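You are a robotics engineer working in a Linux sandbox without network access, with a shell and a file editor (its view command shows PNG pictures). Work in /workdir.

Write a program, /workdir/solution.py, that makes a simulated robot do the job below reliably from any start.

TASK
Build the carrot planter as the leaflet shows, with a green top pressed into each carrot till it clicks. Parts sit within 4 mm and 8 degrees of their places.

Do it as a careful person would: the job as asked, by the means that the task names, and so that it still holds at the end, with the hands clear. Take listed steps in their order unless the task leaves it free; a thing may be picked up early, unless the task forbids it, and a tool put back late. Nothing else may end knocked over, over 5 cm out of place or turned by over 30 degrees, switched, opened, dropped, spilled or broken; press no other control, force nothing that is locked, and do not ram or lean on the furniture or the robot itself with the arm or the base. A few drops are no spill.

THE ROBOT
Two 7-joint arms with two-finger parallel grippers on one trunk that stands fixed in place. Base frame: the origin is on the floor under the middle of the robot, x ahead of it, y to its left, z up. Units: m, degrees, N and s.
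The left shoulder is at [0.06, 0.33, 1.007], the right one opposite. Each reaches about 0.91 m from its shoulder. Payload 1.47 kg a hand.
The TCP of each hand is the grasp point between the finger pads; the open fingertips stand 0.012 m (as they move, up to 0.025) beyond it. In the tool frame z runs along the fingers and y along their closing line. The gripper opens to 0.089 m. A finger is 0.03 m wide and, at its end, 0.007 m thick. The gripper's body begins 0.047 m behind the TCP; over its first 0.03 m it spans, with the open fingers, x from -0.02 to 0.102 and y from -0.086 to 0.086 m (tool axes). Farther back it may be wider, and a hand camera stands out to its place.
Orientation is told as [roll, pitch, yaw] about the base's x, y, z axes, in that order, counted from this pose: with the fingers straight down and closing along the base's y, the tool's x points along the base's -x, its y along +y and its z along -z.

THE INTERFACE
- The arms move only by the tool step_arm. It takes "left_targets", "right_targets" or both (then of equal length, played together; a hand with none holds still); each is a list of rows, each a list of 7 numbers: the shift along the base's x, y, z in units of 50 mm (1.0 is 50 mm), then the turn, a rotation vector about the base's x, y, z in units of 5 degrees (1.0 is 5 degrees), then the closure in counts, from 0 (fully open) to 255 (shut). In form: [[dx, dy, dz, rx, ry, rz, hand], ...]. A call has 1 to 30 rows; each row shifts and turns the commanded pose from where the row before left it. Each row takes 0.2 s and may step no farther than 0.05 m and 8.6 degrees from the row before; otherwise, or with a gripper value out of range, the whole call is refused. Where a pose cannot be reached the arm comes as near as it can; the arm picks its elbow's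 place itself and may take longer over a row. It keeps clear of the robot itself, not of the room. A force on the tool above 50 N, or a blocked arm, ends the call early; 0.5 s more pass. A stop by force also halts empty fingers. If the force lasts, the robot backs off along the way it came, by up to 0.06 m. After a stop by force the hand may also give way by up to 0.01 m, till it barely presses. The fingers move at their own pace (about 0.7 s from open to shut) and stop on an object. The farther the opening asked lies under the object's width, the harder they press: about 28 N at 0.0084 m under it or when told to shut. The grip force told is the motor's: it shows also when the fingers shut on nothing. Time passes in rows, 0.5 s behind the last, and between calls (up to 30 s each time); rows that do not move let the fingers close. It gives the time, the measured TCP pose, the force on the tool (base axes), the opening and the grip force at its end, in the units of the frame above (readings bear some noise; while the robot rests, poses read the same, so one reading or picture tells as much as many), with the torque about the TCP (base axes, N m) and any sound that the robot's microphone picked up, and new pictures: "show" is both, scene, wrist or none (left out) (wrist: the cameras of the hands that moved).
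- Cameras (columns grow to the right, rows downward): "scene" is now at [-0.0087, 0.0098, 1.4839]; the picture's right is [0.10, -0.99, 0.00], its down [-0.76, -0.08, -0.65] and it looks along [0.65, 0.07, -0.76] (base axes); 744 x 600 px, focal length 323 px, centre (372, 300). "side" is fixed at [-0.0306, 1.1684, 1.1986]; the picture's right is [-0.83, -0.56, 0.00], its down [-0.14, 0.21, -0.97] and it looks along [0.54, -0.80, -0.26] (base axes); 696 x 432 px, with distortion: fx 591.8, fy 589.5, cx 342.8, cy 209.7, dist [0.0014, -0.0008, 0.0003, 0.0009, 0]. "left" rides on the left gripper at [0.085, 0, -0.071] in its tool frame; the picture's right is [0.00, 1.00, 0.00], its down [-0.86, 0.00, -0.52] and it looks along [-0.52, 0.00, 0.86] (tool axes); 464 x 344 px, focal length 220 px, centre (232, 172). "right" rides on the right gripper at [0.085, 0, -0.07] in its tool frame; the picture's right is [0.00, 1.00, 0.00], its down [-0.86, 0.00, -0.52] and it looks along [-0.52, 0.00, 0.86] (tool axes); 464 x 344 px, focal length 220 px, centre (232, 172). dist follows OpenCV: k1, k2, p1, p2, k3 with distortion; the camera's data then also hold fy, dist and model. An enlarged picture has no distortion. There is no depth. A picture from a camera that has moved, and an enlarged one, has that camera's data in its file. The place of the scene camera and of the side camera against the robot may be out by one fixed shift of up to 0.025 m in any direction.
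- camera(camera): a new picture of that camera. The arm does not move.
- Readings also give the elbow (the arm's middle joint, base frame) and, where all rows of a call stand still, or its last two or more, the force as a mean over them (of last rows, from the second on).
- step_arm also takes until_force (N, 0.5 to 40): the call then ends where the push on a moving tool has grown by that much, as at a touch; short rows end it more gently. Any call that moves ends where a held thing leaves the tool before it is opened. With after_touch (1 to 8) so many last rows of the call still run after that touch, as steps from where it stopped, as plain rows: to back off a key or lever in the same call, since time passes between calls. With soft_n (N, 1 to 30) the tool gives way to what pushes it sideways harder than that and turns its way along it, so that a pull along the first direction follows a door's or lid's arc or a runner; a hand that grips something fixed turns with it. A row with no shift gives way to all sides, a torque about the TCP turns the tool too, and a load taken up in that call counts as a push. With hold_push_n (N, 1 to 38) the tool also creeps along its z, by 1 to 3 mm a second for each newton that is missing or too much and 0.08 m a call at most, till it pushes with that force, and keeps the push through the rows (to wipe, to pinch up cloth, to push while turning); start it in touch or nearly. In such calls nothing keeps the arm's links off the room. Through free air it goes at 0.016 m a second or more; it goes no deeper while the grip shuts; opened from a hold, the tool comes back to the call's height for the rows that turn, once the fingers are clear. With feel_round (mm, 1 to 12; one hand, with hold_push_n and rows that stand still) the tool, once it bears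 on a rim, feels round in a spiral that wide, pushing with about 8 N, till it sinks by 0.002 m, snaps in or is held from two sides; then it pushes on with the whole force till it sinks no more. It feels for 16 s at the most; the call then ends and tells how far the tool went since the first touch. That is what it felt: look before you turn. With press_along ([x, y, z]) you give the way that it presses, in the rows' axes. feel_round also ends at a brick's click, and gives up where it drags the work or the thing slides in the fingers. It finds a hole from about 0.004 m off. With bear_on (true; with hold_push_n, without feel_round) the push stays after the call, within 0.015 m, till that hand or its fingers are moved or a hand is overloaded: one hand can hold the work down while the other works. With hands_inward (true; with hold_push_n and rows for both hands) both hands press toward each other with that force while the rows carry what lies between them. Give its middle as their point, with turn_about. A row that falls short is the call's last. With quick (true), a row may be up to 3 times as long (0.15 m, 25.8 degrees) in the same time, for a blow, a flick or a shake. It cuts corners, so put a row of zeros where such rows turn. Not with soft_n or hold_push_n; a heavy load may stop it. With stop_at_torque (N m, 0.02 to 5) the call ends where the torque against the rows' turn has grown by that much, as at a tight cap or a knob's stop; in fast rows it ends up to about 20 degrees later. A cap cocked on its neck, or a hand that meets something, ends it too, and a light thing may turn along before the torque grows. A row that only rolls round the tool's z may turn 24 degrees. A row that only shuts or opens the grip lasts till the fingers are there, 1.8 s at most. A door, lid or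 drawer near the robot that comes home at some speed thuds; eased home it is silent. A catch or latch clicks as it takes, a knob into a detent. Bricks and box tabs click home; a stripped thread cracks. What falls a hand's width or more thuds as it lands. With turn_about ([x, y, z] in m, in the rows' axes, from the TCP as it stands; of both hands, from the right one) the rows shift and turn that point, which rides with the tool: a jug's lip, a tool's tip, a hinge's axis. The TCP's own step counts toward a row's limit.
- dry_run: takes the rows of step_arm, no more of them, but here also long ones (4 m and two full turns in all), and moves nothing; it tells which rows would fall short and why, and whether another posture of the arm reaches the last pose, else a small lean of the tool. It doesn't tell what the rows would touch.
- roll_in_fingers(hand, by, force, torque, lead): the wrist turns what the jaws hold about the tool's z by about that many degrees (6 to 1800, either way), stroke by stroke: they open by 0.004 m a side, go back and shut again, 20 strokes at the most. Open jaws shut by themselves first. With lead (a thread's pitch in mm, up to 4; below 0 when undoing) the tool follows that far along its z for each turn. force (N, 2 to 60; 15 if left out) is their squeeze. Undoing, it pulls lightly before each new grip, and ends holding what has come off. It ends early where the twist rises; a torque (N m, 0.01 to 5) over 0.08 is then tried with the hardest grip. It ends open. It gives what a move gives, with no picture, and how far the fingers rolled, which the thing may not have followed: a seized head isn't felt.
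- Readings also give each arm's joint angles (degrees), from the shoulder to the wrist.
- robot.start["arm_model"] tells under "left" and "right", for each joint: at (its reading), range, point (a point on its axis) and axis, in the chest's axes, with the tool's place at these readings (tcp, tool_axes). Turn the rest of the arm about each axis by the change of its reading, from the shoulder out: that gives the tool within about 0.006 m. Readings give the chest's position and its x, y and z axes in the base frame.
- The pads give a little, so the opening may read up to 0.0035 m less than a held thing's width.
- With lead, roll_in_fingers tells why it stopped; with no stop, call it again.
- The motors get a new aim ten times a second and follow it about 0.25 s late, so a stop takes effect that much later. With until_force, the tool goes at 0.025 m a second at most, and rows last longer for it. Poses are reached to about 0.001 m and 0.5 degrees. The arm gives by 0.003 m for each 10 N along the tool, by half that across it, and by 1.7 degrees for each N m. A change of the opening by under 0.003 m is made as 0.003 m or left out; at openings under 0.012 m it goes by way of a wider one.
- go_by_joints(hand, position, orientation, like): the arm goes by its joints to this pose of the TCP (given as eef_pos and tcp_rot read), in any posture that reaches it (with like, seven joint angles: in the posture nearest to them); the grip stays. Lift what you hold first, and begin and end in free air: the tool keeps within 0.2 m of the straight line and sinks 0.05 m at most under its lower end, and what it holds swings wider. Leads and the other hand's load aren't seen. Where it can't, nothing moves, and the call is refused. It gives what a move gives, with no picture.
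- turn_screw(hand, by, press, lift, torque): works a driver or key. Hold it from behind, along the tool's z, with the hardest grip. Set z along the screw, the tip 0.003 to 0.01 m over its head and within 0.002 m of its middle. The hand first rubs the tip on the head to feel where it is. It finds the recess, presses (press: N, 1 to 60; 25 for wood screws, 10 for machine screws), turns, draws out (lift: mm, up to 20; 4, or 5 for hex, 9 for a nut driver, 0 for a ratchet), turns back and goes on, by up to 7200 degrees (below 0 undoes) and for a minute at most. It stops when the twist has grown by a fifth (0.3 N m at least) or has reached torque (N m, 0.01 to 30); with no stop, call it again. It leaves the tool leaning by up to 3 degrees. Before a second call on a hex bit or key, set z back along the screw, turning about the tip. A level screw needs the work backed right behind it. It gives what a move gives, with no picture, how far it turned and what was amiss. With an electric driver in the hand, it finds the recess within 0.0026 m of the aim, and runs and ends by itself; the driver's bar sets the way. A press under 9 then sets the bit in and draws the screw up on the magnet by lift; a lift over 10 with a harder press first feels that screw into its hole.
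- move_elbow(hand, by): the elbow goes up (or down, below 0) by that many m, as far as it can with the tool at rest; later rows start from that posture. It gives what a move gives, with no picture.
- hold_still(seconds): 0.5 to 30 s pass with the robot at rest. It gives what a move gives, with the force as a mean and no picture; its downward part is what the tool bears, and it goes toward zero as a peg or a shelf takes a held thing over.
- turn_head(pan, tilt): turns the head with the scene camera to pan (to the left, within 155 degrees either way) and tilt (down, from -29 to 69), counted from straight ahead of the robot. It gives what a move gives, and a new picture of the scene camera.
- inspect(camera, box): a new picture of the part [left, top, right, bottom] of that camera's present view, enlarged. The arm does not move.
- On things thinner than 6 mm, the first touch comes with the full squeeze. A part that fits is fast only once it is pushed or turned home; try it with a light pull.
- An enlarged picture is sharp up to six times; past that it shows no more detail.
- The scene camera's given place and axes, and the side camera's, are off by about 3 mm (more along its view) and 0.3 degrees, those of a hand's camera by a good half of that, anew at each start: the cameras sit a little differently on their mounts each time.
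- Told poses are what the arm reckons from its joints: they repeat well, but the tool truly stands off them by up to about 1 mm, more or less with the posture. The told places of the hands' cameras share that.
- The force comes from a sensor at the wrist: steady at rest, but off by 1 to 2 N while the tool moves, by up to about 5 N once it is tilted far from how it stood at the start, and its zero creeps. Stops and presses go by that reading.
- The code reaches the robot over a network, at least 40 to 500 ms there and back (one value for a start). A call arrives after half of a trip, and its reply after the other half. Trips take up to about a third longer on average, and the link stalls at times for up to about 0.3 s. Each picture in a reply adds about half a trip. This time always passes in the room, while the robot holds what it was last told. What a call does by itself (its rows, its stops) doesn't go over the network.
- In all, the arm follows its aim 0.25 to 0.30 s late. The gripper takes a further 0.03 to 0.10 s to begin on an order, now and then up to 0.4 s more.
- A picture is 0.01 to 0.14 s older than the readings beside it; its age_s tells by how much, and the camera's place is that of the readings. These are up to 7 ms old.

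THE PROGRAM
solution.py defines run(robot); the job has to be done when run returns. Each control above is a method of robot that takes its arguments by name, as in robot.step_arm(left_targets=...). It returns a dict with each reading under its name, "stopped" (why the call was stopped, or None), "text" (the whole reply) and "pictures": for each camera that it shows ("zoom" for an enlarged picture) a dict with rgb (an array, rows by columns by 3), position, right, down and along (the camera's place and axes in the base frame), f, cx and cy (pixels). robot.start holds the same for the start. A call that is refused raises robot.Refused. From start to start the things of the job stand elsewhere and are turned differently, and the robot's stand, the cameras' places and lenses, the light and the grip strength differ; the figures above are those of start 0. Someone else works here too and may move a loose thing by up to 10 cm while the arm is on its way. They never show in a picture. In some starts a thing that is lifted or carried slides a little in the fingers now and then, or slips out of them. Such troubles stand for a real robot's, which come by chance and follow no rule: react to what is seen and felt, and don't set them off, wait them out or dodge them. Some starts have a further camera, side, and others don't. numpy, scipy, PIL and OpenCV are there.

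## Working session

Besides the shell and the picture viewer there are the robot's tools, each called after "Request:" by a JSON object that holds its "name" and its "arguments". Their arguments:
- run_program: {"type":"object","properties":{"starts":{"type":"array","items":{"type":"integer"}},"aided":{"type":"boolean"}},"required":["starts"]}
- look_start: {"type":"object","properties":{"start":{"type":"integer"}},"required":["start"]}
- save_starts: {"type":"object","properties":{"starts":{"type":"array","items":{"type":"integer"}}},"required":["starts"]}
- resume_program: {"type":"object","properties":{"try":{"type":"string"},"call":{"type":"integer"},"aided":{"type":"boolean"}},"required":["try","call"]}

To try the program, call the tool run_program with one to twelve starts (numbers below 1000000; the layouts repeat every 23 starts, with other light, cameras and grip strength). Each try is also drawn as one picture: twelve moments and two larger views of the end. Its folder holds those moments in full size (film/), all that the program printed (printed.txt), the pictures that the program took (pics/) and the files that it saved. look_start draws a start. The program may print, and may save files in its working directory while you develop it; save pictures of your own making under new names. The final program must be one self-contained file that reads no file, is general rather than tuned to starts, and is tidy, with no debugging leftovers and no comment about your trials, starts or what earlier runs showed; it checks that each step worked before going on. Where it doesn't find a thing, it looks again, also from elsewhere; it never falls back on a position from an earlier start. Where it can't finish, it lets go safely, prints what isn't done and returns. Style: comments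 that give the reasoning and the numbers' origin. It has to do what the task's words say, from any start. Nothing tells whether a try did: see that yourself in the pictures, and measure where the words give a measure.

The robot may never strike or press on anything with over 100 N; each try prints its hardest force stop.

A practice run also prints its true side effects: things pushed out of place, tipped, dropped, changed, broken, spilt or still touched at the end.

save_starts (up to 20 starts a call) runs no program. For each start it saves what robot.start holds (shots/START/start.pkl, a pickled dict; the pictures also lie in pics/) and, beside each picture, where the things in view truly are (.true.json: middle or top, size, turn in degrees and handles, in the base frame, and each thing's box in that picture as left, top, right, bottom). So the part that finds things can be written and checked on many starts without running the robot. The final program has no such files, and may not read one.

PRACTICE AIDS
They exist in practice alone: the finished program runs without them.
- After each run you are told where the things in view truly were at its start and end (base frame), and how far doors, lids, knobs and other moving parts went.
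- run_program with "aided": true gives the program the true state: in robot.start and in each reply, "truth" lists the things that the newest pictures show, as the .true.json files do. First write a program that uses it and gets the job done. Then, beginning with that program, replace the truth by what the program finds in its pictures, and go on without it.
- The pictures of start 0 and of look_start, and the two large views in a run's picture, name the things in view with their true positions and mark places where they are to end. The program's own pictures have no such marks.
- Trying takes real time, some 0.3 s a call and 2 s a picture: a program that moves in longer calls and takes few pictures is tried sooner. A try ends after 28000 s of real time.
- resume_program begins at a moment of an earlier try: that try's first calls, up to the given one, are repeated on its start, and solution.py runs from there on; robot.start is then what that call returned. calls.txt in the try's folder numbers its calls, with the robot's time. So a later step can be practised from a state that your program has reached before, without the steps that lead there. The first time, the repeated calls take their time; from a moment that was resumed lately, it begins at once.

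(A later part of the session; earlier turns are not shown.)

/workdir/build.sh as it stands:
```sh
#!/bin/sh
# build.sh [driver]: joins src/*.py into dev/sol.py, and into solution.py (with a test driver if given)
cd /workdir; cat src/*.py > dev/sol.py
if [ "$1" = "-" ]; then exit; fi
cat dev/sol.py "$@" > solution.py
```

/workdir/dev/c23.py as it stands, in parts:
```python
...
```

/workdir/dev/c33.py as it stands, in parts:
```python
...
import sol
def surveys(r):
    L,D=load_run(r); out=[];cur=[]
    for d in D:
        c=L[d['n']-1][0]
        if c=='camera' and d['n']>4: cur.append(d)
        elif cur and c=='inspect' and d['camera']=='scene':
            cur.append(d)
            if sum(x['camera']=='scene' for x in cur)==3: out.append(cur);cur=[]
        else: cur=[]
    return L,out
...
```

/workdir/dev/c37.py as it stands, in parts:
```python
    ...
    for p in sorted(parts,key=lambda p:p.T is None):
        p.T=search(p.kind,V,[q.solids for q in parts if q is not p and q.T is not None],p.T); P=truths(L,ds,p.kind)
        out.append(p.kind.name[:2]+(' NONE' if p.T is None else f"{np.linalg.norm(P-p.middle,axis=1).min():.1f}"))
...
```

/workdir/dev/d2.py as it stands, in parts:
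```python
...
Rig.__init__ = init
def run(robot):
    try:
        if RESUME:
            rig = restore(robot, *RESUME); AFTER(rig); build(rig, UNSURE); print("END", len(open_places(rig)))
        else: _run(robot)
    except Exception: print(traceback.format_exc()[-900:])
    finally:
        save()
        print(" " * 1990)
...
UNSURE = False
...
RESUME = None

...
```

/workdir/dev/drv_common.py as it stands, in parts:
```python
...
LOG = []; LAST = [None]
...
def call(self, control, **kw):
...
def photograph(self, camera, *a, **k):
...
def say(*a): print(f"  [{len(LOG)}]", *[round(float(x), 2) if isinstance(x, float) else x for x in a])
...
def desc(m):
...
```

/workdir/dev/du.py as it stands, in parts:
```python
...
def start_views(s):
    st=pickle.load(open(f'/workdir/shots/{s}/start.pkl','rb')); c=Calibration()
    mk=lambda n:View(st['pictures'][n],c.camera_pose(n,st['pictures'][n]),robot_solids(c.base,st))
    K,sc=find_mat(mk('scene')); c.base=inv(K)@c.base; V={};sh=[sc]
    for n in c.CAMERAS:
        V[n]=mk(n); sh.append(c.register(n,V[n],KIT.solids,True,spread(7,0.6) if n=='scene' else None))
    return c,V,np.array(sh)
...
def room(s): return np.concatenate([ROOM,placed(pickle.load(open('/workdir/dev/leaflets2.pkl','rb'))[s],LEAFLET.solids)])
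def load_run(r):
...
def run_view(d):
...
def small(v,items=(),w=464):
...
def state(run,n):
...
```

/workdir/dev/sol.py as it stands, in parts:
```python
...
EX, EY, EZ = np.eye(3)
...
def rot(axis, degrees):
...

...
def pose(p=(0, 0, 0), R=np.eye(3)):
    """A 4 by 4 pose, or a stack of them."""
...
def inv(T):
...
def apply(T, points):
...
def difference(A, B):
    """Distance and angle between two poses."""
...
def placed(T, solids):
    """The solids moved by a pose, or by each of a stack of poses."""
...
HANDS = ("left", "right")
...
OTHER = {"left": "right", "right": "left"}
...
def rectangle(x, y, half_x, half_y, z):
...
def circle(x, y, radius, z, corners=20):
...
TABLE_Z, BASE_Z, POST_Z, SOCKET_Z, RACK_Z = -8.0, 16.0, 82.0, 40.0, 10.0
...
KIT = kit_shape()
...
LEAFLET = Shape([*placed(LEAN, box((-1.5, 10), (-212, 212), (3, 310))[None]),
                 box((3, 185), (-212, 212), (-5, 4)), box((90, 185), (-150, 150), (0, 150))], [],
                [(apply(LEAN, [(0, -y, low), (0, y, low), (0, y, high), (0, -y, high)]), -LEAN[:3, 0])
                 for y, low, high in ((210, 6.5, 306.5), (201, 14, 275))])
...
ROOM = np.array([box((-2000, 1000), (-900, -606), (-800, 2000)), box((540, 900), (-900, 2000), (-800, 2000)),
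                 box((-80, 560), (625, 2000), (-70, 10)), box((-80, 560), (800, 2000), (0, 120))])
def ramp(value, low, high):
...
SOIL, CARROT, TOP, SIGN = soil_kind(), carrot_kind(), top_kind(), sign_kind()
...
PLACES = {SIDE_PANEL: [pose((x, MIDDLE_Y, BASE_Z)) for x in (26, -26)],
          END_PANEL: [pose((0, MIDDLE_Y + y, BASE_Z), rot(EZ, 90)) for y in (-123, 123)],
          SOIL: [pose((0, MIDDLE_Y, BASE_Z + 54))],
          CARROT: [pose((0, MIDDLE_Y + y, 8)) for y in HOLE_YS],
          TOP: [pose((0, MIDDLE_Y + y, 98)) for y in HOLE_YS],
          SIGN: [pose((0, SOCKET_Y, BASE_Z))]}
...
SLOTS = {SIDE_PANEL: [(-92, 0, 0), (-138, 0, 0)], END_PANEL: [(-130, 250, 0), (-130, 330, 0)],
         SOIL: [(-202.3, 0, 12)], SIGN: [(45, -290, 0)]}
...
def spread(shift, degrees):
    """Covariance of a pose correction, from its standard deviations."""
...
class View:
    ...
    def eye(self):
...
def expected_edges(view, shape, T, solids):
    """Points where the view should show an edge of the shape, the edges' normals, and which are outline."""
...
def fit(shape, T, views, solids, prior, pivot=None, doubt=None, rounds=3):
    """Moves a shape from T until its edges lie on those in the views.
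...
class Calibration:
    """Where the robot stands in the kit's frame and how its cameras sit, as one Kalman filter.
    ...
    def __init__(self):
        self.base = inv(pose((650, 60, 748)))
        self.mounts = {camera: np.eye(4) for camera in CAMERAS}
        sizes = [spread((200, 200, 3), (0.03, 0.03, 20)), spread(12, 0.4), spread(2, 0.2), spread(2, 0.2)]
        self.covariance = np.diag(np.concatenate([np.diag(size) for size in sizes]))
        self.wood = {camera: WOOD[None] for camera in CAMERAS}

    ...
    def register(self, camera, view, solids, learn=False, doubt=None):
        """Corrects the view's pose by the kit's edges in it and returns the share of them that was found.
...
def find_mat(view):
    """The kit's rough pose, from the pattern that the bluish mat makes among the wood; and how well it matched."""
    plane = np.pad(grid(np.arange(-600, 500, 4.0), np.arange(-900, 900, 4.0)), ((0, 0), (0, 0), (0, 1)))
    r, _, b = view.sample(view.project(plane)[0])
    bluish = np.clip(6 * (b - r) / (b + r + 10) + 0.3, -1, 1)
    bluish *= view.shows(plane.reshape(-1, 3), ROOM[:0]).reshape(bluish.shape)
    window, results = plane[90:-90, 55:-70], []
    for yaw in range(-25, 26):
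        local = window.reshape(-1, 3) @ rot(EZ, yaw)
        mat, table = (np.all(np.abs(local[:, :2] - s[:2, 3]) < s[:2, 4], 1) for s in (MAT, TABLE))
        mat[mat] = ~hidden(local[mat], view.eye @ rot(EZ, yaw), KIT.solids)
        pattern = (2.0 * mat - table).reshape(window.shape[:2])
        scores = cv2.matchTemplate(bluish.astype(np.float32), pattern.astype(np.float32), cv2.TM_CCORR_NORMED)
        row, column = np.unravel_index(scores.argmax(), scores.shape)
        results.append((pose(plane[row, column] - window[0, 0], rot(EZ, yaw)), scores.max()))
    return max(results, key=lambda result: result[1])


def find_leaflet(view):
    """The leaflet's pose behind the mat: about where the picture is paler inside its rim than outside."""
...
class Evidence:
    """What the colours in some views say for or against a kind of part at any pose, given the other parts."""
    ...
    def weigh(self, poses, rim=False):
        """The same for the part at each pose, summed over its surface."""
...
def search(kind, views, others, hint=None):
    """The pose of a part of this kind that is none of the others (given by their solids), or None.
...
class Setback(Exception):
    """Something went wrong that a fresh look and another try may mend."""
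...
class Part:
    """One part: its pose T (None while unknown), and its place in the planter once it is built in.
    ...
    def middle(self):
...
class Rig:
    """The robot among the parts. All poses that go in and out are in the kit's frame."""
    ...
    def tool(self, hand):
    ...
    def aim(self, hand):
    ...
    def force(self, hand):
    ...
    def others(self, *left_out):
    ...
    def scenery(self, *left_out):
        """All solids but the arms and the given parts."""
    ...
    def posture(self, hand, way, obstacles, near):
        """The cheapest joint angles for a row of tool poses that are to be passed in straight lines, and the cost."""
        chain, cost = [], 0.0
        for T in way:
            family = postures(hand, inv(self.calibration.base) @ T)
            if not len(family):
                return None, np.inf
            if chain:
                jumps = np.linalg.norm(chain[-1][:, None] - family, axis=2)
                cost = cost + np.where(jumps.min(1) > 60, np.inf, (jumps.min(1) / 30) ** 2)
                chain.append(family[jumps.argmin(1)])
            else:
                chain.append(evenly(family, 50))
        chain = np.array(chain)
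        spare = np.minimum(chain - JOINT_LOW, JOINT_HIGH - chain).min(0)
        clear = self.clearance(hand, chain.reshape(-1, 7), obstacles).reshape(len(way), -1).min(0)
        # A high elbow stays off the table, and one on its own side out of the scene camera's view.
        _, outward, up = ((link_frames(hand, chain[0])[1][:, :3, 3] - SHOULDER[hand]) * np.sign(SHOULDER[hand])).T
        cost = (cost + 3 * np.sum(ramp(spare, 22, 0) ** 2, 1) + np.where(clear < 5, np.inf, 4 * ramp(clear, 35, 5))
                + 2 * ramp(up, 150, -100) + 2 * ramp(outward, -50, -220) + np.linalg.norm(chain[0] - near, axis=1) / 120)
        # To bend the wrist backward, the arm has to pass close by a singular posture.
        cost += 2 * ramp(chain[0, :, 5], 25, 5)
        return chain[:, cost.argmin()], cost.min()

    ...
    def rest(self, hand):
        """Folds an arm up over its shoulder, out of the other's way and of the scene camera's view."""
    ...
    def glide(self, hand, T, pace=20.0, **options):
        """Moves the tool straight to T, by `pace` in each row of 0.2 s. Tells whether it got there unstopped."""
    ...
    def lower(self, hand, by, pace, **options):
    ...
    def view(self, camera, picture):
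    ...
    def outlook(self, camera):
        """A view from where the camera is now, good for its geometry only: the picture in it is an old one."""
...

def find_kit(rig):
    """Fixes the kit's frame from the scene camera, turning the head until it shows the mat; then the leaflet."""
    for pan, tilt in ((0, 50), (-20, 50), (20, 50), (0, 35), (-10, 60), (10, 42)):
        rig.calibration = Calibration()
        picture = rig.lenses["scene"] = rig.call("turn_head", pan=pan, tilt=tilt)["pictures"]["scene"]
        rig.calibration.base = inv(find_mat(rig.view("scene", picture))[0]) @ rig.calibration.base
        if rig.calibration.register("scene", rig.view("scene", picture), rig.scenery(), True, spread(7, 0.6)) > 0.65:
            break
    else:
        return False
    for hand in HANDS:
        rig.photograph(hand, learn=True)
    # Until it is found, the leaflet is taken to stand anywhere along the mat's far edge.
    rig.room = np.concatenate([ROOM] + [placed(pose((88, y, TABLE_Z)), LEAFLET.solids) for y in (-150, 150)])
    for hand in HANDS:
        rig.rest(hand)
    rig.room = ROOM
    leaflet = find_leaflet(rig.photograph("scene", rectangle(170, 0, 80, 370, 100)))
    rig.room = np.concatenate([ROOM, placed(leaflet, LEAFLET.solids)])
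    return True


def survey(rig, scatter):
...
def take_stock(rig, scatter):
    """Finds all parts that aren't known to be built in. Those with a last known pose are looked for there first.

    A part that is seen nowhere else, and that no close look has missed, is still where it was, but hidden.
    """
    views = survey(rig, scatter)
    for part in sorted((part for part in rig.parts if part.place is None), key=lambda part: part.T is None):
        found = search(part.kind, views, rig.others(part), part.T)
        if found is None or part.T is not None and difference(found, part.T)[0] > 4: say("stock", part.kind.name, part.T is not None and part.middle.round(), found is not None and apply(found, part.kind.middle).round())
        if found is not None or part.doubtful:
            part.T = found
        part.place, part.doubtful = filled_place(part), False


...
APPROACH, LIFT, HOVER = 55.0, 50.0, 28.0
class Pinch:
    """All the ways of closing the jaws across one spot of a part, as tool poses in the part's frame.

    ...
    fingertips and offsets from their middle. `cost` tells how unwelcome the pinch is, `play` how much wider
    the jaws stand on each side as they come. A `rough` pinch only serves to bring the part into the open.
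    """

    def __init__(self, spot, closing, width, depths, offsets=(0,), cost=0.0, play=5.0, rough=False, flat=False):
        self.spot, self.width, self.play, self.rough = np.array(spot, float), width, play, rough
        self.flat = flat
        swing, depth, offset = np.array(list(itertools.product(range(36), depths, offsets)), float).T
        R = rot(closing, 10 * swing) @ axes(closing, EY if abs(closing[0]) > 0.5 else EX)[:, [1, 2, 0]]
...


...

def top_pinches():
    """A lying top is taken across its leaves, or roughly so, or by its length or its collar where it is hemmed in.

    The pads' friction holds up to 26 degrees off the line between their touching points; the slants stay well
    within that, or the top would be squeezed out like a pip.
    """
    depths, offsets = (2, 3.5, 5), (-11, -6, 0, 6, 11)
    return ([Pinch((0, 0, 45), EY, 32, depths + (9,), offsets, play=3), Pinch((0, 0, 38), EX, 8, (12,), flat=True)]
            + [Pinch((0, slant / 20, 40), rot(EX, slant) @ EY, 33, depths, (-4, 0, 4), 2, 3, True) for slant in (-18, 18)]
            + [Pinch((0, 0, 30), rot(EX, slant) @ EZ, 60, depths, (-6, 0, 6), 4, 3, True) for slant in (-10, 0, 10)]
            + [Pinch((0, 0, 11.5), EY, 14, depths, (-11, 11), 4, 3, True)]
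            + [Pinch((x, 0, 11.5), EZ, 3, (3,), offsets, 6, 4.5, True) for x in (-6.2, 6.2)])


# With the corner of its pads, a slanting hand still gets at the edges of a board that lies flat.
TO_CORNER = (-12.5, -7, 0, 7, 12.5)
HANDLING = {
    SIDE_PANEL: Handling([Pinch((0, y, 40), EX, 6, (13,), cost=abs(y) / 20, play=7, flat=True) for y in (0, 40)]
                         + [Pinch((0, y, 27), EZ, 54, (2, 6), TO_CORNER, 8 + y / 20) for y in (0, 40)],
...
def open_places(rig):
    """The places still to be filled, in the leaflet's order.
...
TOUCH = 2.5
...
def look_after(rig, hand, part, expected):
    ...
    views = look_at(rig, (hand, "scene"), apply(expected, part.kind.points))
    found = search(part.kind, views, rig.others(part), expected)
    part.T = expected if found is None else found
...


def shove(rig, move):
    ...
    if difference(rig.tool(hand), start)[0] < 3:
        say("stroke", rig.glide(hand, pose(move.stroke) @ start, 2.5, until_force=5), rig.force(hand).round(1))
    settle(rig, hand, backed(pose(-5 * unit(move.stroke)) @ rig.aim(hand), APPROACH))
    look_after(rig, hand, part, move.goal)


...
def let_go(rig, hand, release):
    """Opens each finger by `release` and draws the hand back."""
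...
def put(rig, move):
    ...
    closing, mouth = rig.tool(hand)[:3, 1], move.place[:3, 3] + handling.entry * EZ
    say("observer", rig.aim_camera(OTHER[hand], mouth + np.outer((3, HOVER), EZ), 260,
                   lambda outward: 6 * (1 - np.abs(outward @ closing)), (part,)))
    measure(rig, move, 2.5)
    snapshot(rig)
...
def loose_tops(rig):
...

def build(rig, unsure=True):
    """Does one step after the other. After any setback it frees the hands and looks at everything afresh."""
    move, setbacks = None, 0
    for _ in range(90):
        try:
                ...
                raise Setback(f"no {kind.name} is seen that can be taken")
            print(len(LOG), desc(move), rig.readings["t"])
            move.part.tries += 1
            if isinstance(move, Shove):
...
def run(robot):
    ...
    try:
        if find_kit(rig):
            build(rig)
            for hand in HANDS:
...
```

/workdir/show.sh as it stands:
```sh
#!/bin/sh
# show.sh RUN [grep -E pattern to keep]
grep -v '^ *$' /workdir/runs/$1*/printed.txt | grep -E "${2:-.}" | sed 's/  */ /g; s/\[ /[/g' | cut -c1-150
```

```bash
cd /workdir/dev; (SET=3 python c43.py a "side panel" "end panel" > /tmp/o1.txt 2>&1; python c9.py a 1 9 >> /tmp/o1.txt 2>&1 ) & SET=12 python c43.py a carrot top > /tmp/o2.txt 2>&1; wait; cat /tmp/o1.txt /tmp/o2.txt | sed 's/  */ /g; s/\. / /g'
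```

```text
0: s6:6 | 1: sh[-38 -8.] s6:4 s6:4 | 2: s54:43 | 3: s6:6 | 4: s6:3 | 5: sh[ 0 -153.] s6:3 s6:9 | 6: sh[ -3 100.] s6:6 s6:10 | 7: s54:42 | 8:L2[-53 3 24.][-0.6 0 0.8] sh[ -1 -29.] sh[ 3 -58.] sh[ 3 -25.] sh[ 4 20.] sh[ -5 -21.] sh[ 2 -20.] LOOP | 9: s54:39 | 10: s54:42 | 11: sh[-29 -9.] s6:3 | 12: s54:39 | 13:L8[-80 7 27.][0.2 0 1 ] FAIL | 14: sh[ 2 149.] s54:38 | 15: s6:3 | 16: sh[52 -5.] s54:38 | 17: sh[63 1.] s54:37 | 18: sh[57 -3.] s54:40 | 19: s54:43 | 20: sh[-61 -3.] s6:7 | 21: s54:40 | 22: sh[-53 -4.] s6:3 s6:4 | 
0: *c26:10 e39:27 | 1: e39:26 | 2: e39:28 | 3: e39:32 | 4: e39:34 | 5: e6:14 e39:31 | 6: e39:27 | 7: e39:27 | 8: *e39:17 e39:37 | 9: e6:15 | 10: *e39:15 e39:36 | 11: e6:15 | 12: *e39:18 e39:35 | 13: e6:21 | 14: e39:29 | 15: e39:29 | 
L 1 [685 -2.] s6:5 s6:4 e6:18 e6:13 s58:6 c29:9 c29:10 c29:15 *c22:12 c29:11 *c29:16 c29:10 *t60:11 t32:10 *t3:17(g1.8) t32:10 *SIGN10:16 t32:14 t32:12 *t33:8 t32:13 SIGN72:16
L 9 [ 700 -102.] s6:4 s6:5 e6:15 e6:17 s58:6 c29:9 c29:12 c29:11 *c22:13 c29:10 [shove [-63 277 13.] by [ 0 -62 -0.] t1 turn 5 c10 18s] *c22:10 c29:10 t32:6 t8:6 *t33:13(g1.5) t32:10 *SIGN10:16 *t60:9 t32:11 *t60:15 t32:10 SIGN72:14
0: c29:10 | 1: c29:11 | 2: c29:9 | 3: c29:8 | 4: c29:10 | 5: c29:13 | 6: c29:10 | 7: c29:11 | 8: *c26:10 c29:11 | 9: c29:18 | 10: *c29:8 c29:11 | 11: c29:19 | 12: c29:17 | 13: *c26:10 c29:10 | 14: c29:17 | 15: sh[10 67.] *c18:13 c29:10 | 16: c29:12 | 17: c29:9 | 18: *c29:13 c29:9 | 19: c29:8 | 20: c29:11 | 21: c29:16 | 22: *c26:8 c29:10 | 23: sh[67 -5.] *c26:8 c29:10 | 24: c29:10 | 25: c29:19 | 26: c29:8 | 27: c29:13 | 
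0: *t33:13 t32:12 | 1: t32:16 | 2: sh[-52 -21.] t8:8 | 3: *s10:15 t32:15 | 4: *t33:14 t32:11 | 5:L2[ -66 -129 11.][-0.8 0.6 0.1] sh[-0 39.] sh[ 1 19.] sh[-0 55.] sh[-1 31.] sh[ 3 52.] sh[-0 53.] LOOP | 6: t32:12 | 7: t32:18 | 8: *t3:15 t32:10 | 9: t32:20 | 10: *t3:14 t32:12 | 11: *t3:13 t32:11 | 12: t32:16 | 13:L2[ -0 -291 12.][-0.4 -0.9 0.2] *s10:15 FAIL | 14: *t33:15 t32:10 | 15: sh[-10 16.] t8:7 | 16: t32:11 | 17: t8:4 sh[21 43.] t8:7 | 18: *t3:13 t32:11 | 19: t32:13 | 20: t32:12 | 21:L5[ 69 -113 6.][-1 -0.1 -0.1] sh[ 4 23.] FAIL | 22: t32:18 | 23: *t60:10 t32:12 | 24: *t3:14 t32:11 | 25: t32:22 | 26: t8:12 | 27: *t60:14 t32:10 | 
```

```bash
cd /workdir; sed -n 290,410p src/40_vision.py; ./show.sh 027_start28 "^ ?\[(63[0-4]|70[0-5]|73[0-9])\]"; ./show.sh 027_start34 "^ ?\[(68[5-9]|69.|70[0-3])\]"
```

```text
            # The mat's rim is as brown as the table.
            behind = (behind - (behind == 2) * (view.eye[2] + depth * rays[:, 2] < -0.5)).reshape(colours[0].shape)
            weights = np.array([colour_weight(colour, colours, behind) for colour in kind.colours])
            stress = 1
            if kind in (CARROT, TOP):
                # Where two carrots or tops touch, the rim of their patch tells more than its inside.
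                inside = cv2.GaussianBlur(kind.colours[0](*colours), (0, 0), 1.5 * view.f / np.median(depth))
                stress = 1.6 - 1.2 * inside * (weights > 0)
            self.maps.append((view, np.float32([weights, weights * stress]), depth.reshape(behind.shape)))
            for coat, weight in enumerate(weights):
                sure = np.flatnonzero(cv2.erode(weight, np.ones((3, 3))) > 0.3)
                sure = sure[RANDOM.random(len(sure)) < (depth[sure] / view.f) ** 2]
                points = view.eye + rays[sure] * (depth[sure] - RANDOM.exponential(25, len(sure)))[:, None]
                spots.append(np.column_stack([points, np.full(len(sure), coat)]))
        self.spots = np.vstack(spots)

    def votes(self, points, coats, normals=None, rim=False):
        """The evidence at each point, summed over the views that have it in sight, and the most it could be."""
        total, most = np.zeros((2, *points.shape[:-1]))
        for view, weights, depth in self.maps:
            pixels, toward = view.project(points)[0], view.eye - points
            seen = view.holds(pixels)
            if seen.any():
                distance = np.sqrt(np.einsum("...i,...i", toward, toward))
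                column, row = np.moveaxis(np.clip(pixels, 0, view.size - 2).astype(int) // 2, -1, 0)
                seen &= distance < depth[row, column] + 3
                if normals is not None:
                    seen = seen * np.maximum(np.einsum("...i,...i", normals, toward), 0) / distance
                total, most = total + seen * weights[int(rim), coats, row, column], most + seen
        return total, most

    def weigh(self, poses, rim=False):
        """The same for the part at each pose, summed over its surface."""
        points, normals = (rows @ poses[..., :3, :3].swapaxes(-1, -2) for rows in self.kind.skin)
        if white in self.kind.colours:
            # A face that looks down or to the back wall takes on the table's colour.
            normals *= (normals @ (EZ - EX) > 0)[..., None]
        return np.sum(self.votes(points + poses[..., None, :3, 3], self.kind.coats, normals, rim), -1)

    def score(self, poses, leniency):
        """The evidence, less a price for reaching into the table or hovering above it.

        Rough guesses need some `leniency`, or they would lose against those that are out of sight.
        """
        points = self.kind.points @ poses[..., :3, :3].swapaxes(-1, -2) + poses[..., None, :3, 3]
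        lowest = np.min(points[..., 2] - ground(points), -1)
        total, most = self.weigh(poses, True)
        return total + leniency * most - np.where(lowest < 0, -2 * lowest, 0.15 * lowest)

    def distinct(self, poses, scores, count):
        """The best poses, without those whose two ends lie close to a better one's."""
        poses = poses[np.argsort(-scores)[:4 * count]]
        ends = np.hstack([poses[:, :3, 3], poses[:, :3, 3] + poses[:, :3, :3] @ (2 * self.kind.middle)])
        return poses[~np.tril(cdist(ends, ends) < 12, -1).any(1)][:count]

    def guesses(self):
        """A few likely poses: random ones at coloured spots, bettered by ever smaller random steps.

        The spots around them are used up, so that another call looks elsewhere.
        """
        kind, count = self.kind, 2500
        if len(self.spots) < 5:
            return []
        R = rot(EZ, RANDOM.uniform(0, 360, count)) @ RANDOM.choice(kind.rests, count)
        points, coats = self.spots[:, :3], self.spots[:, 3].astype(int)
        odds = 2 ** self.votes(points, coats)[0].clip(max=2)
        chosen = RANDOM.choice(len(odds), count, p=odds / odds.sum())
        centres = np.array([kind.skin[0][kind.coats == coat].mean(0) for coat in range(len(kind.colours))])
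        poses = pose(points[chosen], R) @ pose(-centres[coats[chosen]])
        scores = self.score(poses, 0.8)
        for count, size in zip(np.geomspace(120, 16, 16).astype(int), np.geomspace(9, 1, 16)):
            poses = self.distinct(poses, scores, count)
            steps = RANDOM.normal(size=(len(poses) * 12, 2, 3)) * size * RANDOM.random((len(poses) * 12, 2, 1))
            steps[::12] = 0
            turns = Rotation.from_rotvec(steps[:, 1] * 2 / min(kind.radius, 60)).as_matrix()
            poses = poses[:, None] @ kind.at(kind.middle + steps[:, 0], turns).reshape(-1, 12, 4, 4)
            scores = self.score(poses, 0.09 * size)
            poses, scores = poses[np.arange(len(poses)), scores.argmax(1)], scores.max(1)
        poses = self.distinct(poses, scores, 6)
        self.spots = self.spots[cdist(points, np.vstack([apply(T, centres) for T in poses])).min(1) > 35]
        return poses


def ground(points, margin=0):
    """The height of mat or table under the points, with the mat taken to be wider by a margin."""
    return np.where(np.all(np.abs(points[..., :2] - MAT[:2, 3]) < MAT[:2, 4] + margin, -1), 0, TABLE_Z)


def search(kind, views, others, hint=None):
    """The pose of a part of this kind that is none of the others (given by their solids), or None.

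    A `hint` is tried first. Both the edges and the colours have to agree; of the sign's two colours only one
    stands out at a time.
    """
    evidence, solids = Evidence(kind, views, others), np.concatenate([KIT.solids, *others])
    best, found = 0.0, None
    for guesses in itertools.chain([[] if hint is None else [hint]], (evidence.guesses() for _ in range(4))):
        if kind is SIGN:
            # On the table only the edges tell on which side of the board the stem is.
            guesses = [T for guess in guesses for T in (guess, guess @ pose(212 * EZ, rot(EX, 180)))]
        for guess in guesses:
            T, _, share = fit(kind, guess, views, solids, spread((6, 6, 3), 10), doubt=spread(2, 120 / kind.radius))
            if share > 0.35:
                T, _, share = fit(kind, T, views, solids, spread((6, 6, 3), 10), doubt=spread(kind.radius / 30, 1))
            total, most = evidence.weigh(T)
            merit = share if kind is SIGN else total * share
            if share > 0.55 and total > max(5 / share, 0.25 * most / len(kind.colours)) and merit > best:
                best, found = merit, T
        if found is not None:
            break
    return found
```

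```bash
cd /workdir; ./show.sh 027_start28 "\[(63[0-4]|70[0-5]|73[0-9])\]"; ./show.sh 027_start34 "\[(68[5-9]|69.|70[0-3])\]"; cd dev; cat > c56.py <<'E'
from du import *
L,D=load_run('027_start28'); rig=state('027_start28',634); sign=[p for p in rig.parts if p.kind is SIGN][0]
V=[run_view(d) for d in D if d['n'] in (633,634)]; ims=[]
for T0 in (sign.T,sign.T@pose(212*EZ,rot(EX,180))):
    T,_,s=fit(SIGN,T0,V,KIT.solids,spread((6,6,3),10),doubt=spread(2,2)); print(T[:3,3],s,[len(expected_edges(v,SIGN,T,KIT.solids)[0]) for v in V],Evidence(SIGN,V,rig.others(sign)).weigh(T))
ims+=[small(v,[(SIGN,T)],400) for v in V]
L,D=load_run('027_start34'); rig=state('027_start34',703); sign=[p for p in rig.parts if p.kind is SIGN][0]
V=[run_view(d) for d in D if d['n'] in (701,702,703)]
cv2.imwrite('/tmp/m.png',np.vstack([np.hstack(ims+[ims[0]*0]),np.hstack([small(v,[(SIGN,sign.T)],400) for v in V])])[...,::-1])
print(sign.T.round(3))
E
python c56.py
```

```text
 [634] laid sign [-42.6 -351.6 -2.1] tilt 90.8 share 1.00 moved [0. 0. 0.] [0. 0. 0.] err
 [634] off [212.9 179.9]
 [700] seen 3v 28/74 top [-0.3 104.1 98.5] tilt 0.4 share 0.89 moved [-0.1 0.7 -1.1] [0.7 -1. 43.3] err [0.04 0.71 -0.68] 0
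 [705] seen 2v -1/82 sign [-41.1 -348. 4.9] tilt 89.3 share 0.42 moved [1.5 3.6 7. ] [-1.5 -0.1 1.2] err
 [731] stock sign [-50. -415. -3.] [-59. -499. -2.]
 [735] seen 2v 46/91 sign [-67. -562.1 -2.1] tilt 90.2 share 0.74 moved [-0.6 -0.2 0.9] [-0.6 0.4 -0.3] err [-0.59 0.09 -0.45] 90
 [738] short by [-0. 0.3 -0.3] [0.4 -0.8 0.5] [0. 0. 0.]
 [739] gripped 72.1 72 [0.3 -1. 0.7]
 [687] in hand 3v 1 sign [0.6 -146.2 42.9] tilt 0.3 share 0.89 moved [0.4 -0.1 0. ] [0.1 -0.1 0.1] err [0.65 0.12 -0.51] 1
 [689] ENTER False [0. 0.] -4.27 0.7
 [694] in hand 3v 1 sign [0. -146.5 43.1] tilt 0.3 share 0.88 moved [0. 0.2 -0.3] [0. -0.1 0.1] err [1.03 -0.11 -1.31] 0
 [696] ENTER True [0. 0.] -3.79 0.1
 [698] down -0.11 0.0 [-0.3 0.6 0.7]
 [703] seen 3v 17/104 sign [4.6 -146.7 15.8] tilt 2.3 share 0.95 moved [4.6 0.3 -0.2] [-0.1 -2.3 -0.4] err [3.18 0.09 -0.61] 0
[ -42.57 -351.64   -2.17] 0.6306068601583114 [201, 178] [38.15 82.53]
[ -67.48 -562.2    -0.95] 0.7073732718894009 [201, 233] [44.69 92.1 ]
[[   1.      0.01   -0.04    4.59]
 [  -0.01    1.      0.   -146.67]
 [   0.04   -0.      1.     15.84]
 [   0.      0.      0.      1.  ]]
```

View /tmp/m.png

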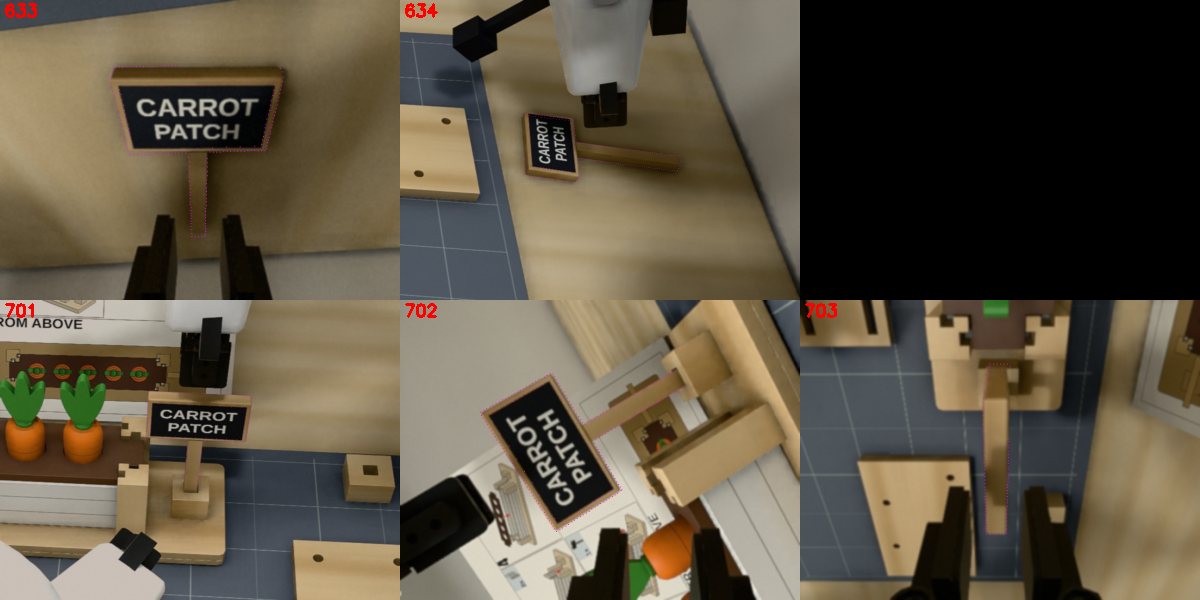

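```bash
cd /workdir; cat > dev/ed.py <<'E'
def sub(p,old,new):
    import glob; p=glob.glob(f'/workdir/src/{p}*')[0] if '/' not in p else p
    s=open(p).read(); assert s.count(old)==1,(p,s.count(old),old); open(p,'w').write(s.replace(old,new))
def span(p,a,b,new):
    import glob; p=glob.glob(f'/workdir/src/{p}*')[0]
    s=open(p).read(); i=s.index(a); j=s.index(b,i) if b else len(s); open(p,'w').write(s[:i]+new+s[j:])
E
cd dev; python - <<'E'
from ed import *
span('40','        if kind is SIGN:\n            # On the table','        if found is not None:\n            break','''        for guess in guesses:
            rough, _, share = fit(kind, guess, views, solids, prior, doubt=spread(2, 120 / kind.radius))
            for turn in turns if share > 0.35 else ():
                T, _, share = fit(kind, rough @ turn, views, solids, prior, doubt=spread(kind.radius / 30, 1))
                total, most = evidence.weigh(T)
                merit = share if kind is SIGN else total * share
                if share > 0.55 and total > max(5 / share, 0.25 * most / len(kind.colours)) and merit > best:
                    best, found = merit, T
''')
sub('40','''    best, found = 0.0, None
''','''    best, found, prior = 0.0, None, spread((6, 6, 3), 10)
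    # On the table's wood only the edges tell on which side of the sign's board the stem is, so both are tried.
    turns = [np.eye(4), pose(212 * EZ, rot(EX, 180))] if kind is SIGN else [np.eye(4)]
''')
sub('70','''        say("stroke", rig.glide(hand, pose(move.stroke) @ start, 2.5, until_force=5), rig.force(hand).round(1))
''','''        rig.glide(hand, pose(move.stroke) @ start, 2.5, until_force=5)
''')
sub('70','''    say("observer", rig.aim_camera(OTHER[hand], mouth + np.outer((3, HOVER), EZ), 260,
                   lambda outward: 6 * (1 - np.abs(outward @ closing)), (part,)))
''','''    rig.aim_camera(OTHER[hand], mouth + np.outer((3, HOVER), EZ), 260,
                   lambda outward: 6 * (1 - np.abs(outward @ closing)), (part,))
''')
sub('55','''        if found is None or part.T is not None and difference(found, part.T)[0] > 4: say("stock", part.kind.name, part.T is not None and part.middle.round(), found is not None and apply(found, part.kind.middle).round())
''','''        stocked(part, found)
''')
sub('70','''            print(len(LOG), desc(move), rig.readings["t"])
''','''            announce(rig, move)
''')
sub('70','def build(rig, unsure=True):','def build(rig):')
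sub('70','''    move, setbacks = None, 0
    for _ in range(90):''','''    move, setbacks, unsure = None, 0, True
    unsure = UNSURE or not RESUME  # dev
    # The 16 parts take about 25 moves, counting those that are laid aside first.
    for _ in range(90):''')
span('70','def run(robot):',None,'''def clear_away(rig):
    """Sets down what is still held, on whatever is under it, and folds the arms up."""
    for hand in list(rig.held):
        rig.lower(hand, rig.tool(hand)[2, 3] - TABLE_Z, 3, until_force=TOUCH)
        let_go(rig, hand, 4)
    for hand in HANDS:
        rig.rest(hand)


def run(robot):
    rig = Rig(robot, [Part(kind, pose(SLOTS[kind][i]) if kind in SLOTS else None)
                      for kind, places in PLACES.items() for i in range(len(places))])
    try:
        find_kit(rig)
        build(rig)
        clear_away(rig)
    except Setback as setback:
        print(f"Stopped: {setback}")
    undone = [f"{kind.name} not put in" for kind, _ in open_places(rig)]
    undone += ["top not pressed home"] * len(loose_tops(rig))
    print("Not done: " + ", ".join(undone) if undone else "The planter is built.")
''')
span('55','def find_kit','def survey','''def find_kit(rig):
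    """Fixes the kit's frame from the scene camera, turning the head until it shows the mat; then the leaflet."""
    for pan, tilt in ((0, 50), (-20, 50), (20, 50), (0, 35), (-10, 60), (10, 42)):
        rig.calibration = Calibration()
        picture = rig.lenses["scene"] = rig.call("turn_head", pan=pan, tilt=tilt)["pictures"]["scene"]
        rig.calibration.base = inv(find_mat(rig.view("scene", picture))) @ rig.calibration.base
        if rig.calibration.register("scene", rig.view("scene", picture), rig.scenery(), True, spread(7, 0.6)) > 0.65:
            break
    else:
        raise Setback("the kit isn't seen")
    for hand in HANDS:
        rig.photograph(hand, learn=True)
    # While the arms get out of the view, the leaflet is taken to stand all along the mat's far edge.
    rig.room = np.concatenate([ROOM] + [placed(pose((88, y, TABLE_Z)), LEAFLET.solids) for y in (-150, 150)])
    for hand in HANDS:
        rig.rest(hand)
    rig.room = ROOM
    leaflet = find_leaflet(rig.photograph("scene", rectangle(170, 0, 80, 370, 100)))
    rig.room = np.concatenate([ROOM, placed(leaflet, LEAFLET.solids)])


''')
sub('40','''makes among the wood; and how well it matched."""''','''makes among the wood."""''')
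sub('40','''rot(EZ, yaw)), scores.max()))
    return max(results, key=lambda result: result[1])

''','''rot(EZ, yaw)), scores.max()))
    return max(results, key=lambda result: result[1])[0]

''')
sub('/workdir/dev/du.py',"K,sc=find_mat(mk('scene'))","K,sc=find_mat(mk('scene')),0")
open('drv_common.py','a').write('''def stocked(part, found):
    if found is None or part.T is not None and difference(found, part.T)[0] > 4: say("stock", part.kind.name, part.T is not None and part.middle.round(), found is not None and apply(found, part.kind.middle).round())
def announce(rig, move): print(len(LOG), desc(move), rig.readings["t"])
_aim = Rig.aim_camera
def aim_camera(self, *a):
    ok = _aim(self, *a)
    if not ok: say("observer", False)
    return ok
Rig.aim_camera = aim_camera
''')
sub('/workdir/dev/d2.py','build(rig, UNSURE)','build(rig)')
E
cd ..; cat > final.sh <<'E'
#!/bin/sh
# the final program: src without the development lines
cd /workdir; cat src/*.py | grep -vE '^ *(say|note|snapshot|stocked|announce)\(|# dev$' > ${1:-solution.py}
E
chmod +x final.sh; ./final.sh /tmp/final.py; ./build.sh -; awk 'length>120{print FILENAME": "FNR": "$0}' /tmp/final.py; python -m pyflakes /tmp/final.py 2>&1 | head -3; cat > dev/lint.py <<'E'
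import ast,sys,builtins,re
s=open(sys.argv[1]).read(); t=ast.parse(s)
defs=set();loads={}
for n in ast.walk(t):
    if isinstance(n,(ast.FunctionDef,ast.ClassDef)): defs.add(n.name)
    elif isinstance(n,ast.Name):
        if isinstance(n.ctx,ast.Store): defs.add(n.id)
        else: loads[n.id]=1
    elif isinstance(n,ast.arg): defs.add(n.arg)
    elif isinstance(n,ast.alias): defs.add(n.asname or n.name)
    elif isinstance(n,ast.Attribute):
        if isinstance(n.ctx,ast.Load): loads['.'+n.attr]=1
        else: defs.add('.'+n.attr)
print('undefined',[k for k in loads if k[0]!='.' and k not in defs and not hasattr(builtins,k)])
print('unused',[k for k in defs if k not in loads and '.'+k not in loads])
for f in ast.walk(t):
    if isinstance(f,ast.FunctionDef):
        st={n.id for n in ast.walk(f) if isinstance(n,ast.Name) and isinstance(n.ctx,ast.Store)}|{a.arg for a in f.args.args}
        ld={n.id for n in ast.walk(f) if isinstance(n,ast.Name) and isinstance(n.ctx,ast.Load)}
        if st-ld-{'_'}: print(f.name,'unused',st-ld-{'_'})
E
python dev/lint.py /tmp/final.py; cd dev; python c33.py sign 025_start0 025_start1 025_start4 027_start28 027_start27 027_start25 026_start31 026_start35
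```

```text
/tmp/final.py: 1051:                 + 2 * ramp(up, 150, -100) + 2 * ramp(outward, -50, -220) + np.linalg.norm(chain[0] - near, axis=1) / 120)
/tmp/final.py: 1192:             self.glide(hand, self.calibration.base @ pose(aim[:3, 3] + shifts[best], turns[best].as_matrix() @ aim[:3, :3]))
/tmp/final.py: 1218:             low, high = (np.clip(corner, 0, outlook.size) for corner in (pixels.min(0) - margin, pixels.max(0) + margin))
/tmp/final.py: 1402:             + [Pinch((0, slant / 20, 40), rot(EX, slant) @ EY, 33, depths, (-4, 0, 4), 2, 3, True) for slant in (-18, 18)]
/tmp/final.py: 1536:         costs = [room[e] + np.where(np.isnan(priced[e]), guessed[e] + 0.04 * step, priced[e])[:, :, group] for e in (0, 1)]
/tmp/final.py: 1749: AROUND = np.vstack([np.zeros((2, 3)), circle(0, 0, 1.2, 0, 6)[[0, 3, 1, 4, 2, 5]], circle(0, 0, 2.2, 0, 6)[:, [1, 0, 2]]])
python3.13: No module named pyflakes
undefined ['setback', 'refusal']
unused ['_', 'run']
white unused {'g'}
shade unused {'g'}
025_start0 [31 z63 e1.3 56/129 s0.74 3s] [604 z6 e1.3 105/278 s0.82 5s] [705 z6 e1.0 94/218 s0.83 5s] [744 z6 e1.8 83/181 s0.83 5s] [779 z6 e1.7 93/200 s0.80 5s] [817 z6 e1.6 60/124 s0.84 4s] [857 z5 e1.6 78/161 s0.92 5s] 
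025_start1 [29 z64 e1.5 61/143 s0.78 3s] [347 z64 e0.6 71/168 s0.79 4s] [370 z64 e0.7 44/177 s0.80 9s] [396 z64 e0.7 52/154 s0.84 9s] [484 NONE [  45. -290.   63.]] [762 z5 e0.9 78/240 s0.76 5s] [836 z5 e1.1 89/260 s0.87 5s] 
025_start4 [31 NONE [  44. -291.   63.]] [686 z6 e0.6 120/304 s0.85 5s] [742 z6 e0.4 77/184 s0.79 5s] [782 z6 e0.8 81/213 s0.85 5s] [819 z6 e1.2 96/221 s0.78 5s] [857 z6 e1.1 55/126 s0.87 5s] 
027_start28 [29 z63 e1.6 44/97 s0.75 3s] [731 z-3 e0.8 48/129 s0.72 5s] 
027_start27 [31 z64 e0.9 48/125 s0.78 3s] [243 z64 e0.6 64/146 s0.83 4s] [647 z5 e0.9 111/300 s0.82 5s] 
027_start25 [29 z64 e0.4 38/90 s0.82 7s] [230 NONE [  46. -290.   64.]] [684 NONE [  46. -294.   65.]] 
026_start31 [29 z64 e1.3 66/139 s0.80 3s] [256 z64 e1.4 67/128 s0.78 4s] [449 NONE [  45. -289.   63.]] [698 NONE [  45. -289.   63.]] [732 NONE [  45. -289.   63.]] [768 NONE [  45. -289.   63.]] [802 NONE [  45. -289.   63.]] 
026_start35 [29 z64 e1.2 64/153 s0.78 4s] [124 NONE [  45. -290.   64.]] [274 z64 e0.6 37/132 s0.74 7s] [297 NONE [  45. -290.   64.]] [793 NONE [  45. -290.   64.]] 
```

```bash
cd /workdir/dev; python - <<'E'
from ed import *
sub('40','def search(kind, views, others, hint=None):','def search(kind, views, others, hints):')
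sub('40','A `hint` is tried first. Both the edges and the colours have to agree; of the sign\'s two colours only one\n    stands out at a time.','The `hints` are tried first. Both the edges and the colours have to agree; of the sign\'s two colours only\n    one stands out at a time.')
sub('40','itertools.chain([[] if hint is None else [hint]], (','itertools.chain([hints], (')
sub('55','''        found = search(part.kind, views, rig.others(part), part.T)
''','''        hints = [pose(slot) for slot in SLOTS.get(part.kind, ())] if part.T is None else [part.T]
        found = search(part.kind, views, rig.others(part), hints)
''')
sub('70','search(part.kind, views, rig.others(part), expected)','search(part.kind, views, rig.others(part), [expected])')
sub('50','''        cost = (cost + 3 * np.sum(ramp(spare, 22, 0) ** 2, 1) + np.where(clear < 5, np.inf, 4 * ramp(clear, 35, 5))
                + 2 * ramp(up, 150, -100) + 2 * ramp(outward, -50, -220) + np.linalg.norm(chain[0] - near, axis=1) / 120)
''','''        cost += 2 * ramp(up, 150, -100) + 2 * ramp(outward, -50, -220)
''')
sub('50','''        # A high elbow stays''','''        cost += 3 * np.sum(ramp(spare, 22, 0) ** 2, 1) + np.where(clear < 5, np.inf, 4 * ramp(clear, 35, 5))
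        cost += np.linalg.norm(chain[0] - near, axis=1) / 120
        # A high elbow stays''')
sub('50','''            self.glide(hand, self.calibration.base @ pose(aim[:3, 3] + shifts[best], turns[best].as_matrix() @ aim[:3, :3]))
''','''            aim = pose(aim[:3, 3] + shifts[best], turns[best].as_matrix() @ aim[:3, :3])
            self.glide(hand, self.calibration.base @ aim)
''')
sub('50','''            low, high = (np.clip(corner, 0, outlook.size) for corner in (pixels.min(0) - margin, pixels.max(0) + margin))
''','''            low, high = np.clip([pixels.min(0) - margin, pixels.max(0) + margin], 0, outlook.size)
''')
span('60','def top_pinches','# With the corner of its pads','''def top_pinches():
    """A top goes in held across its leaves or by their faces.

    Where it is hemmed in, it is first brought out: by a slanting pinch on the leaves, by its length, across
    its collar, or by the collar's rim, which is all that stands above a lying top's faces. The pads' friction
    of 0.5 holds up to 26 degrees off the line between their touching points. The slants stay well within
    that, or the top would be squeezed out like a pip.
    """
    depths, offsets = (2, 3.5, 5), (-11, -6, 0, 6, 11)
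    rough = functools.partial(Pinch, play=3, rough=True)
    return ([Pinch((0, 0, 45), EY, 32, depths + (9,), offsets, play=3), Pinch((0, 0, 38), EX, 8, (12,), flat=True)]
            + [rough((0, slant / 20, 40), rot(EX, slant) @ EY, 33, depths, (-4, 0, 4), cost=2) for slant in (-18, 18)]
            + [rough((0, 0, 30), rot(EX, slant) @ EZ, 60, depths, (-6, 0, 6), cost=4) for slant in (-10, 0, 10)]
            + [rough((0, 0, 11.5), EY, 14, depths, (-11, 11), cost=4)]
            + [rough((x, 0, 11.5), EZ, 3, (3,), offsets, cost=6, play=4.5) for x in (-6.2, 6.2)])


''')
sub('60','''        costs = [room[e] + np.where(np.isnan(priced[e]), guessed[e] + 0.04 * step, priced[e])[:, :, group] for e in (0, 1)]
''','''        costs = [room[e] + np.where(np.isnan(priced[e]), guessed[e] + 0.04 * step, priced[e])[:, :, group]
                 for e in (0, 1)]
''')
sub('70','''AROUND = np.vstack([np.zeros((2, 3)), circle(0, 0, 1.2, 0, 6)[[0, 3, 1, 4, 2, 5]], circle(0, 0, 2.2, 0, 6)[:, [1, 0, 2]]])
''','''AROUND = np.vstack([np.zeros((2, 3)), circle(0, 0, 1.2, 0, 6)[[0, 3, 1, 4, 2, 5]], circle(0, 0, 2.2, 0, 12)[1::2]])
''')
sub('60','''        self.spot, self.width, self.play, self.rough = np.array(spot, float), width, play, rough
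        self.flat = flat
''','''        self.spot, self.width, self.play, self.rough, self.flat = np.array(spot, float), width, play, rough, flat
''')
sub('60','''A `rough` pinch only serves to bring the part into the open.
''','''A `rough` pinch only serves to bring the part into the open; in a
    `flat` one the part can't rock between the pads.
''')
sub('40','''        self.base = inv(pose((650, 60, 748)))
''','''        # Only the mat's height is taken as known; the kit is searched for all around this point.
        self.base = inv(pose((650, 60, 748)))
''')
import re
for f,a,b in (('c33.py',None,None),('c37.py',None,None)): print(re.findall(r'search\(.*',open(f).read()))
E
sed -i 's/q.T is not None\],p.T)/q.T is not None],[] if p.T is None else [p.T])/' c37.py; cd ..; ./final.sh /tmp/final.py; ./build.sh -; awk 'length>120{print FILENAME": "FNR": "$0}' /tmp/final.py; python dev/lint.py /tmp/final.py; wc /tmp/final.py
```

```text
['search(kind,V,others)']
['search(p.kind,V,[q.solids for q in parts if q is not p and q.T is not None],p.T); P=truths(L,ds,p.kind)']
undefined ['setback', 'refusal']
unused ['_', 'run']
white unused {'g'}
shade unused {'g'}
  2074  14151 108908 /tmp/final.py
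```

```bash
cd /workdir; sed -i 's/search(kind,V,others)/search(kind,V,others,[])/' dev/c33.py; ./build.sh dev/drv_common.py dev/d2.py; python -c "import solution"
```

```text
(no output)
```

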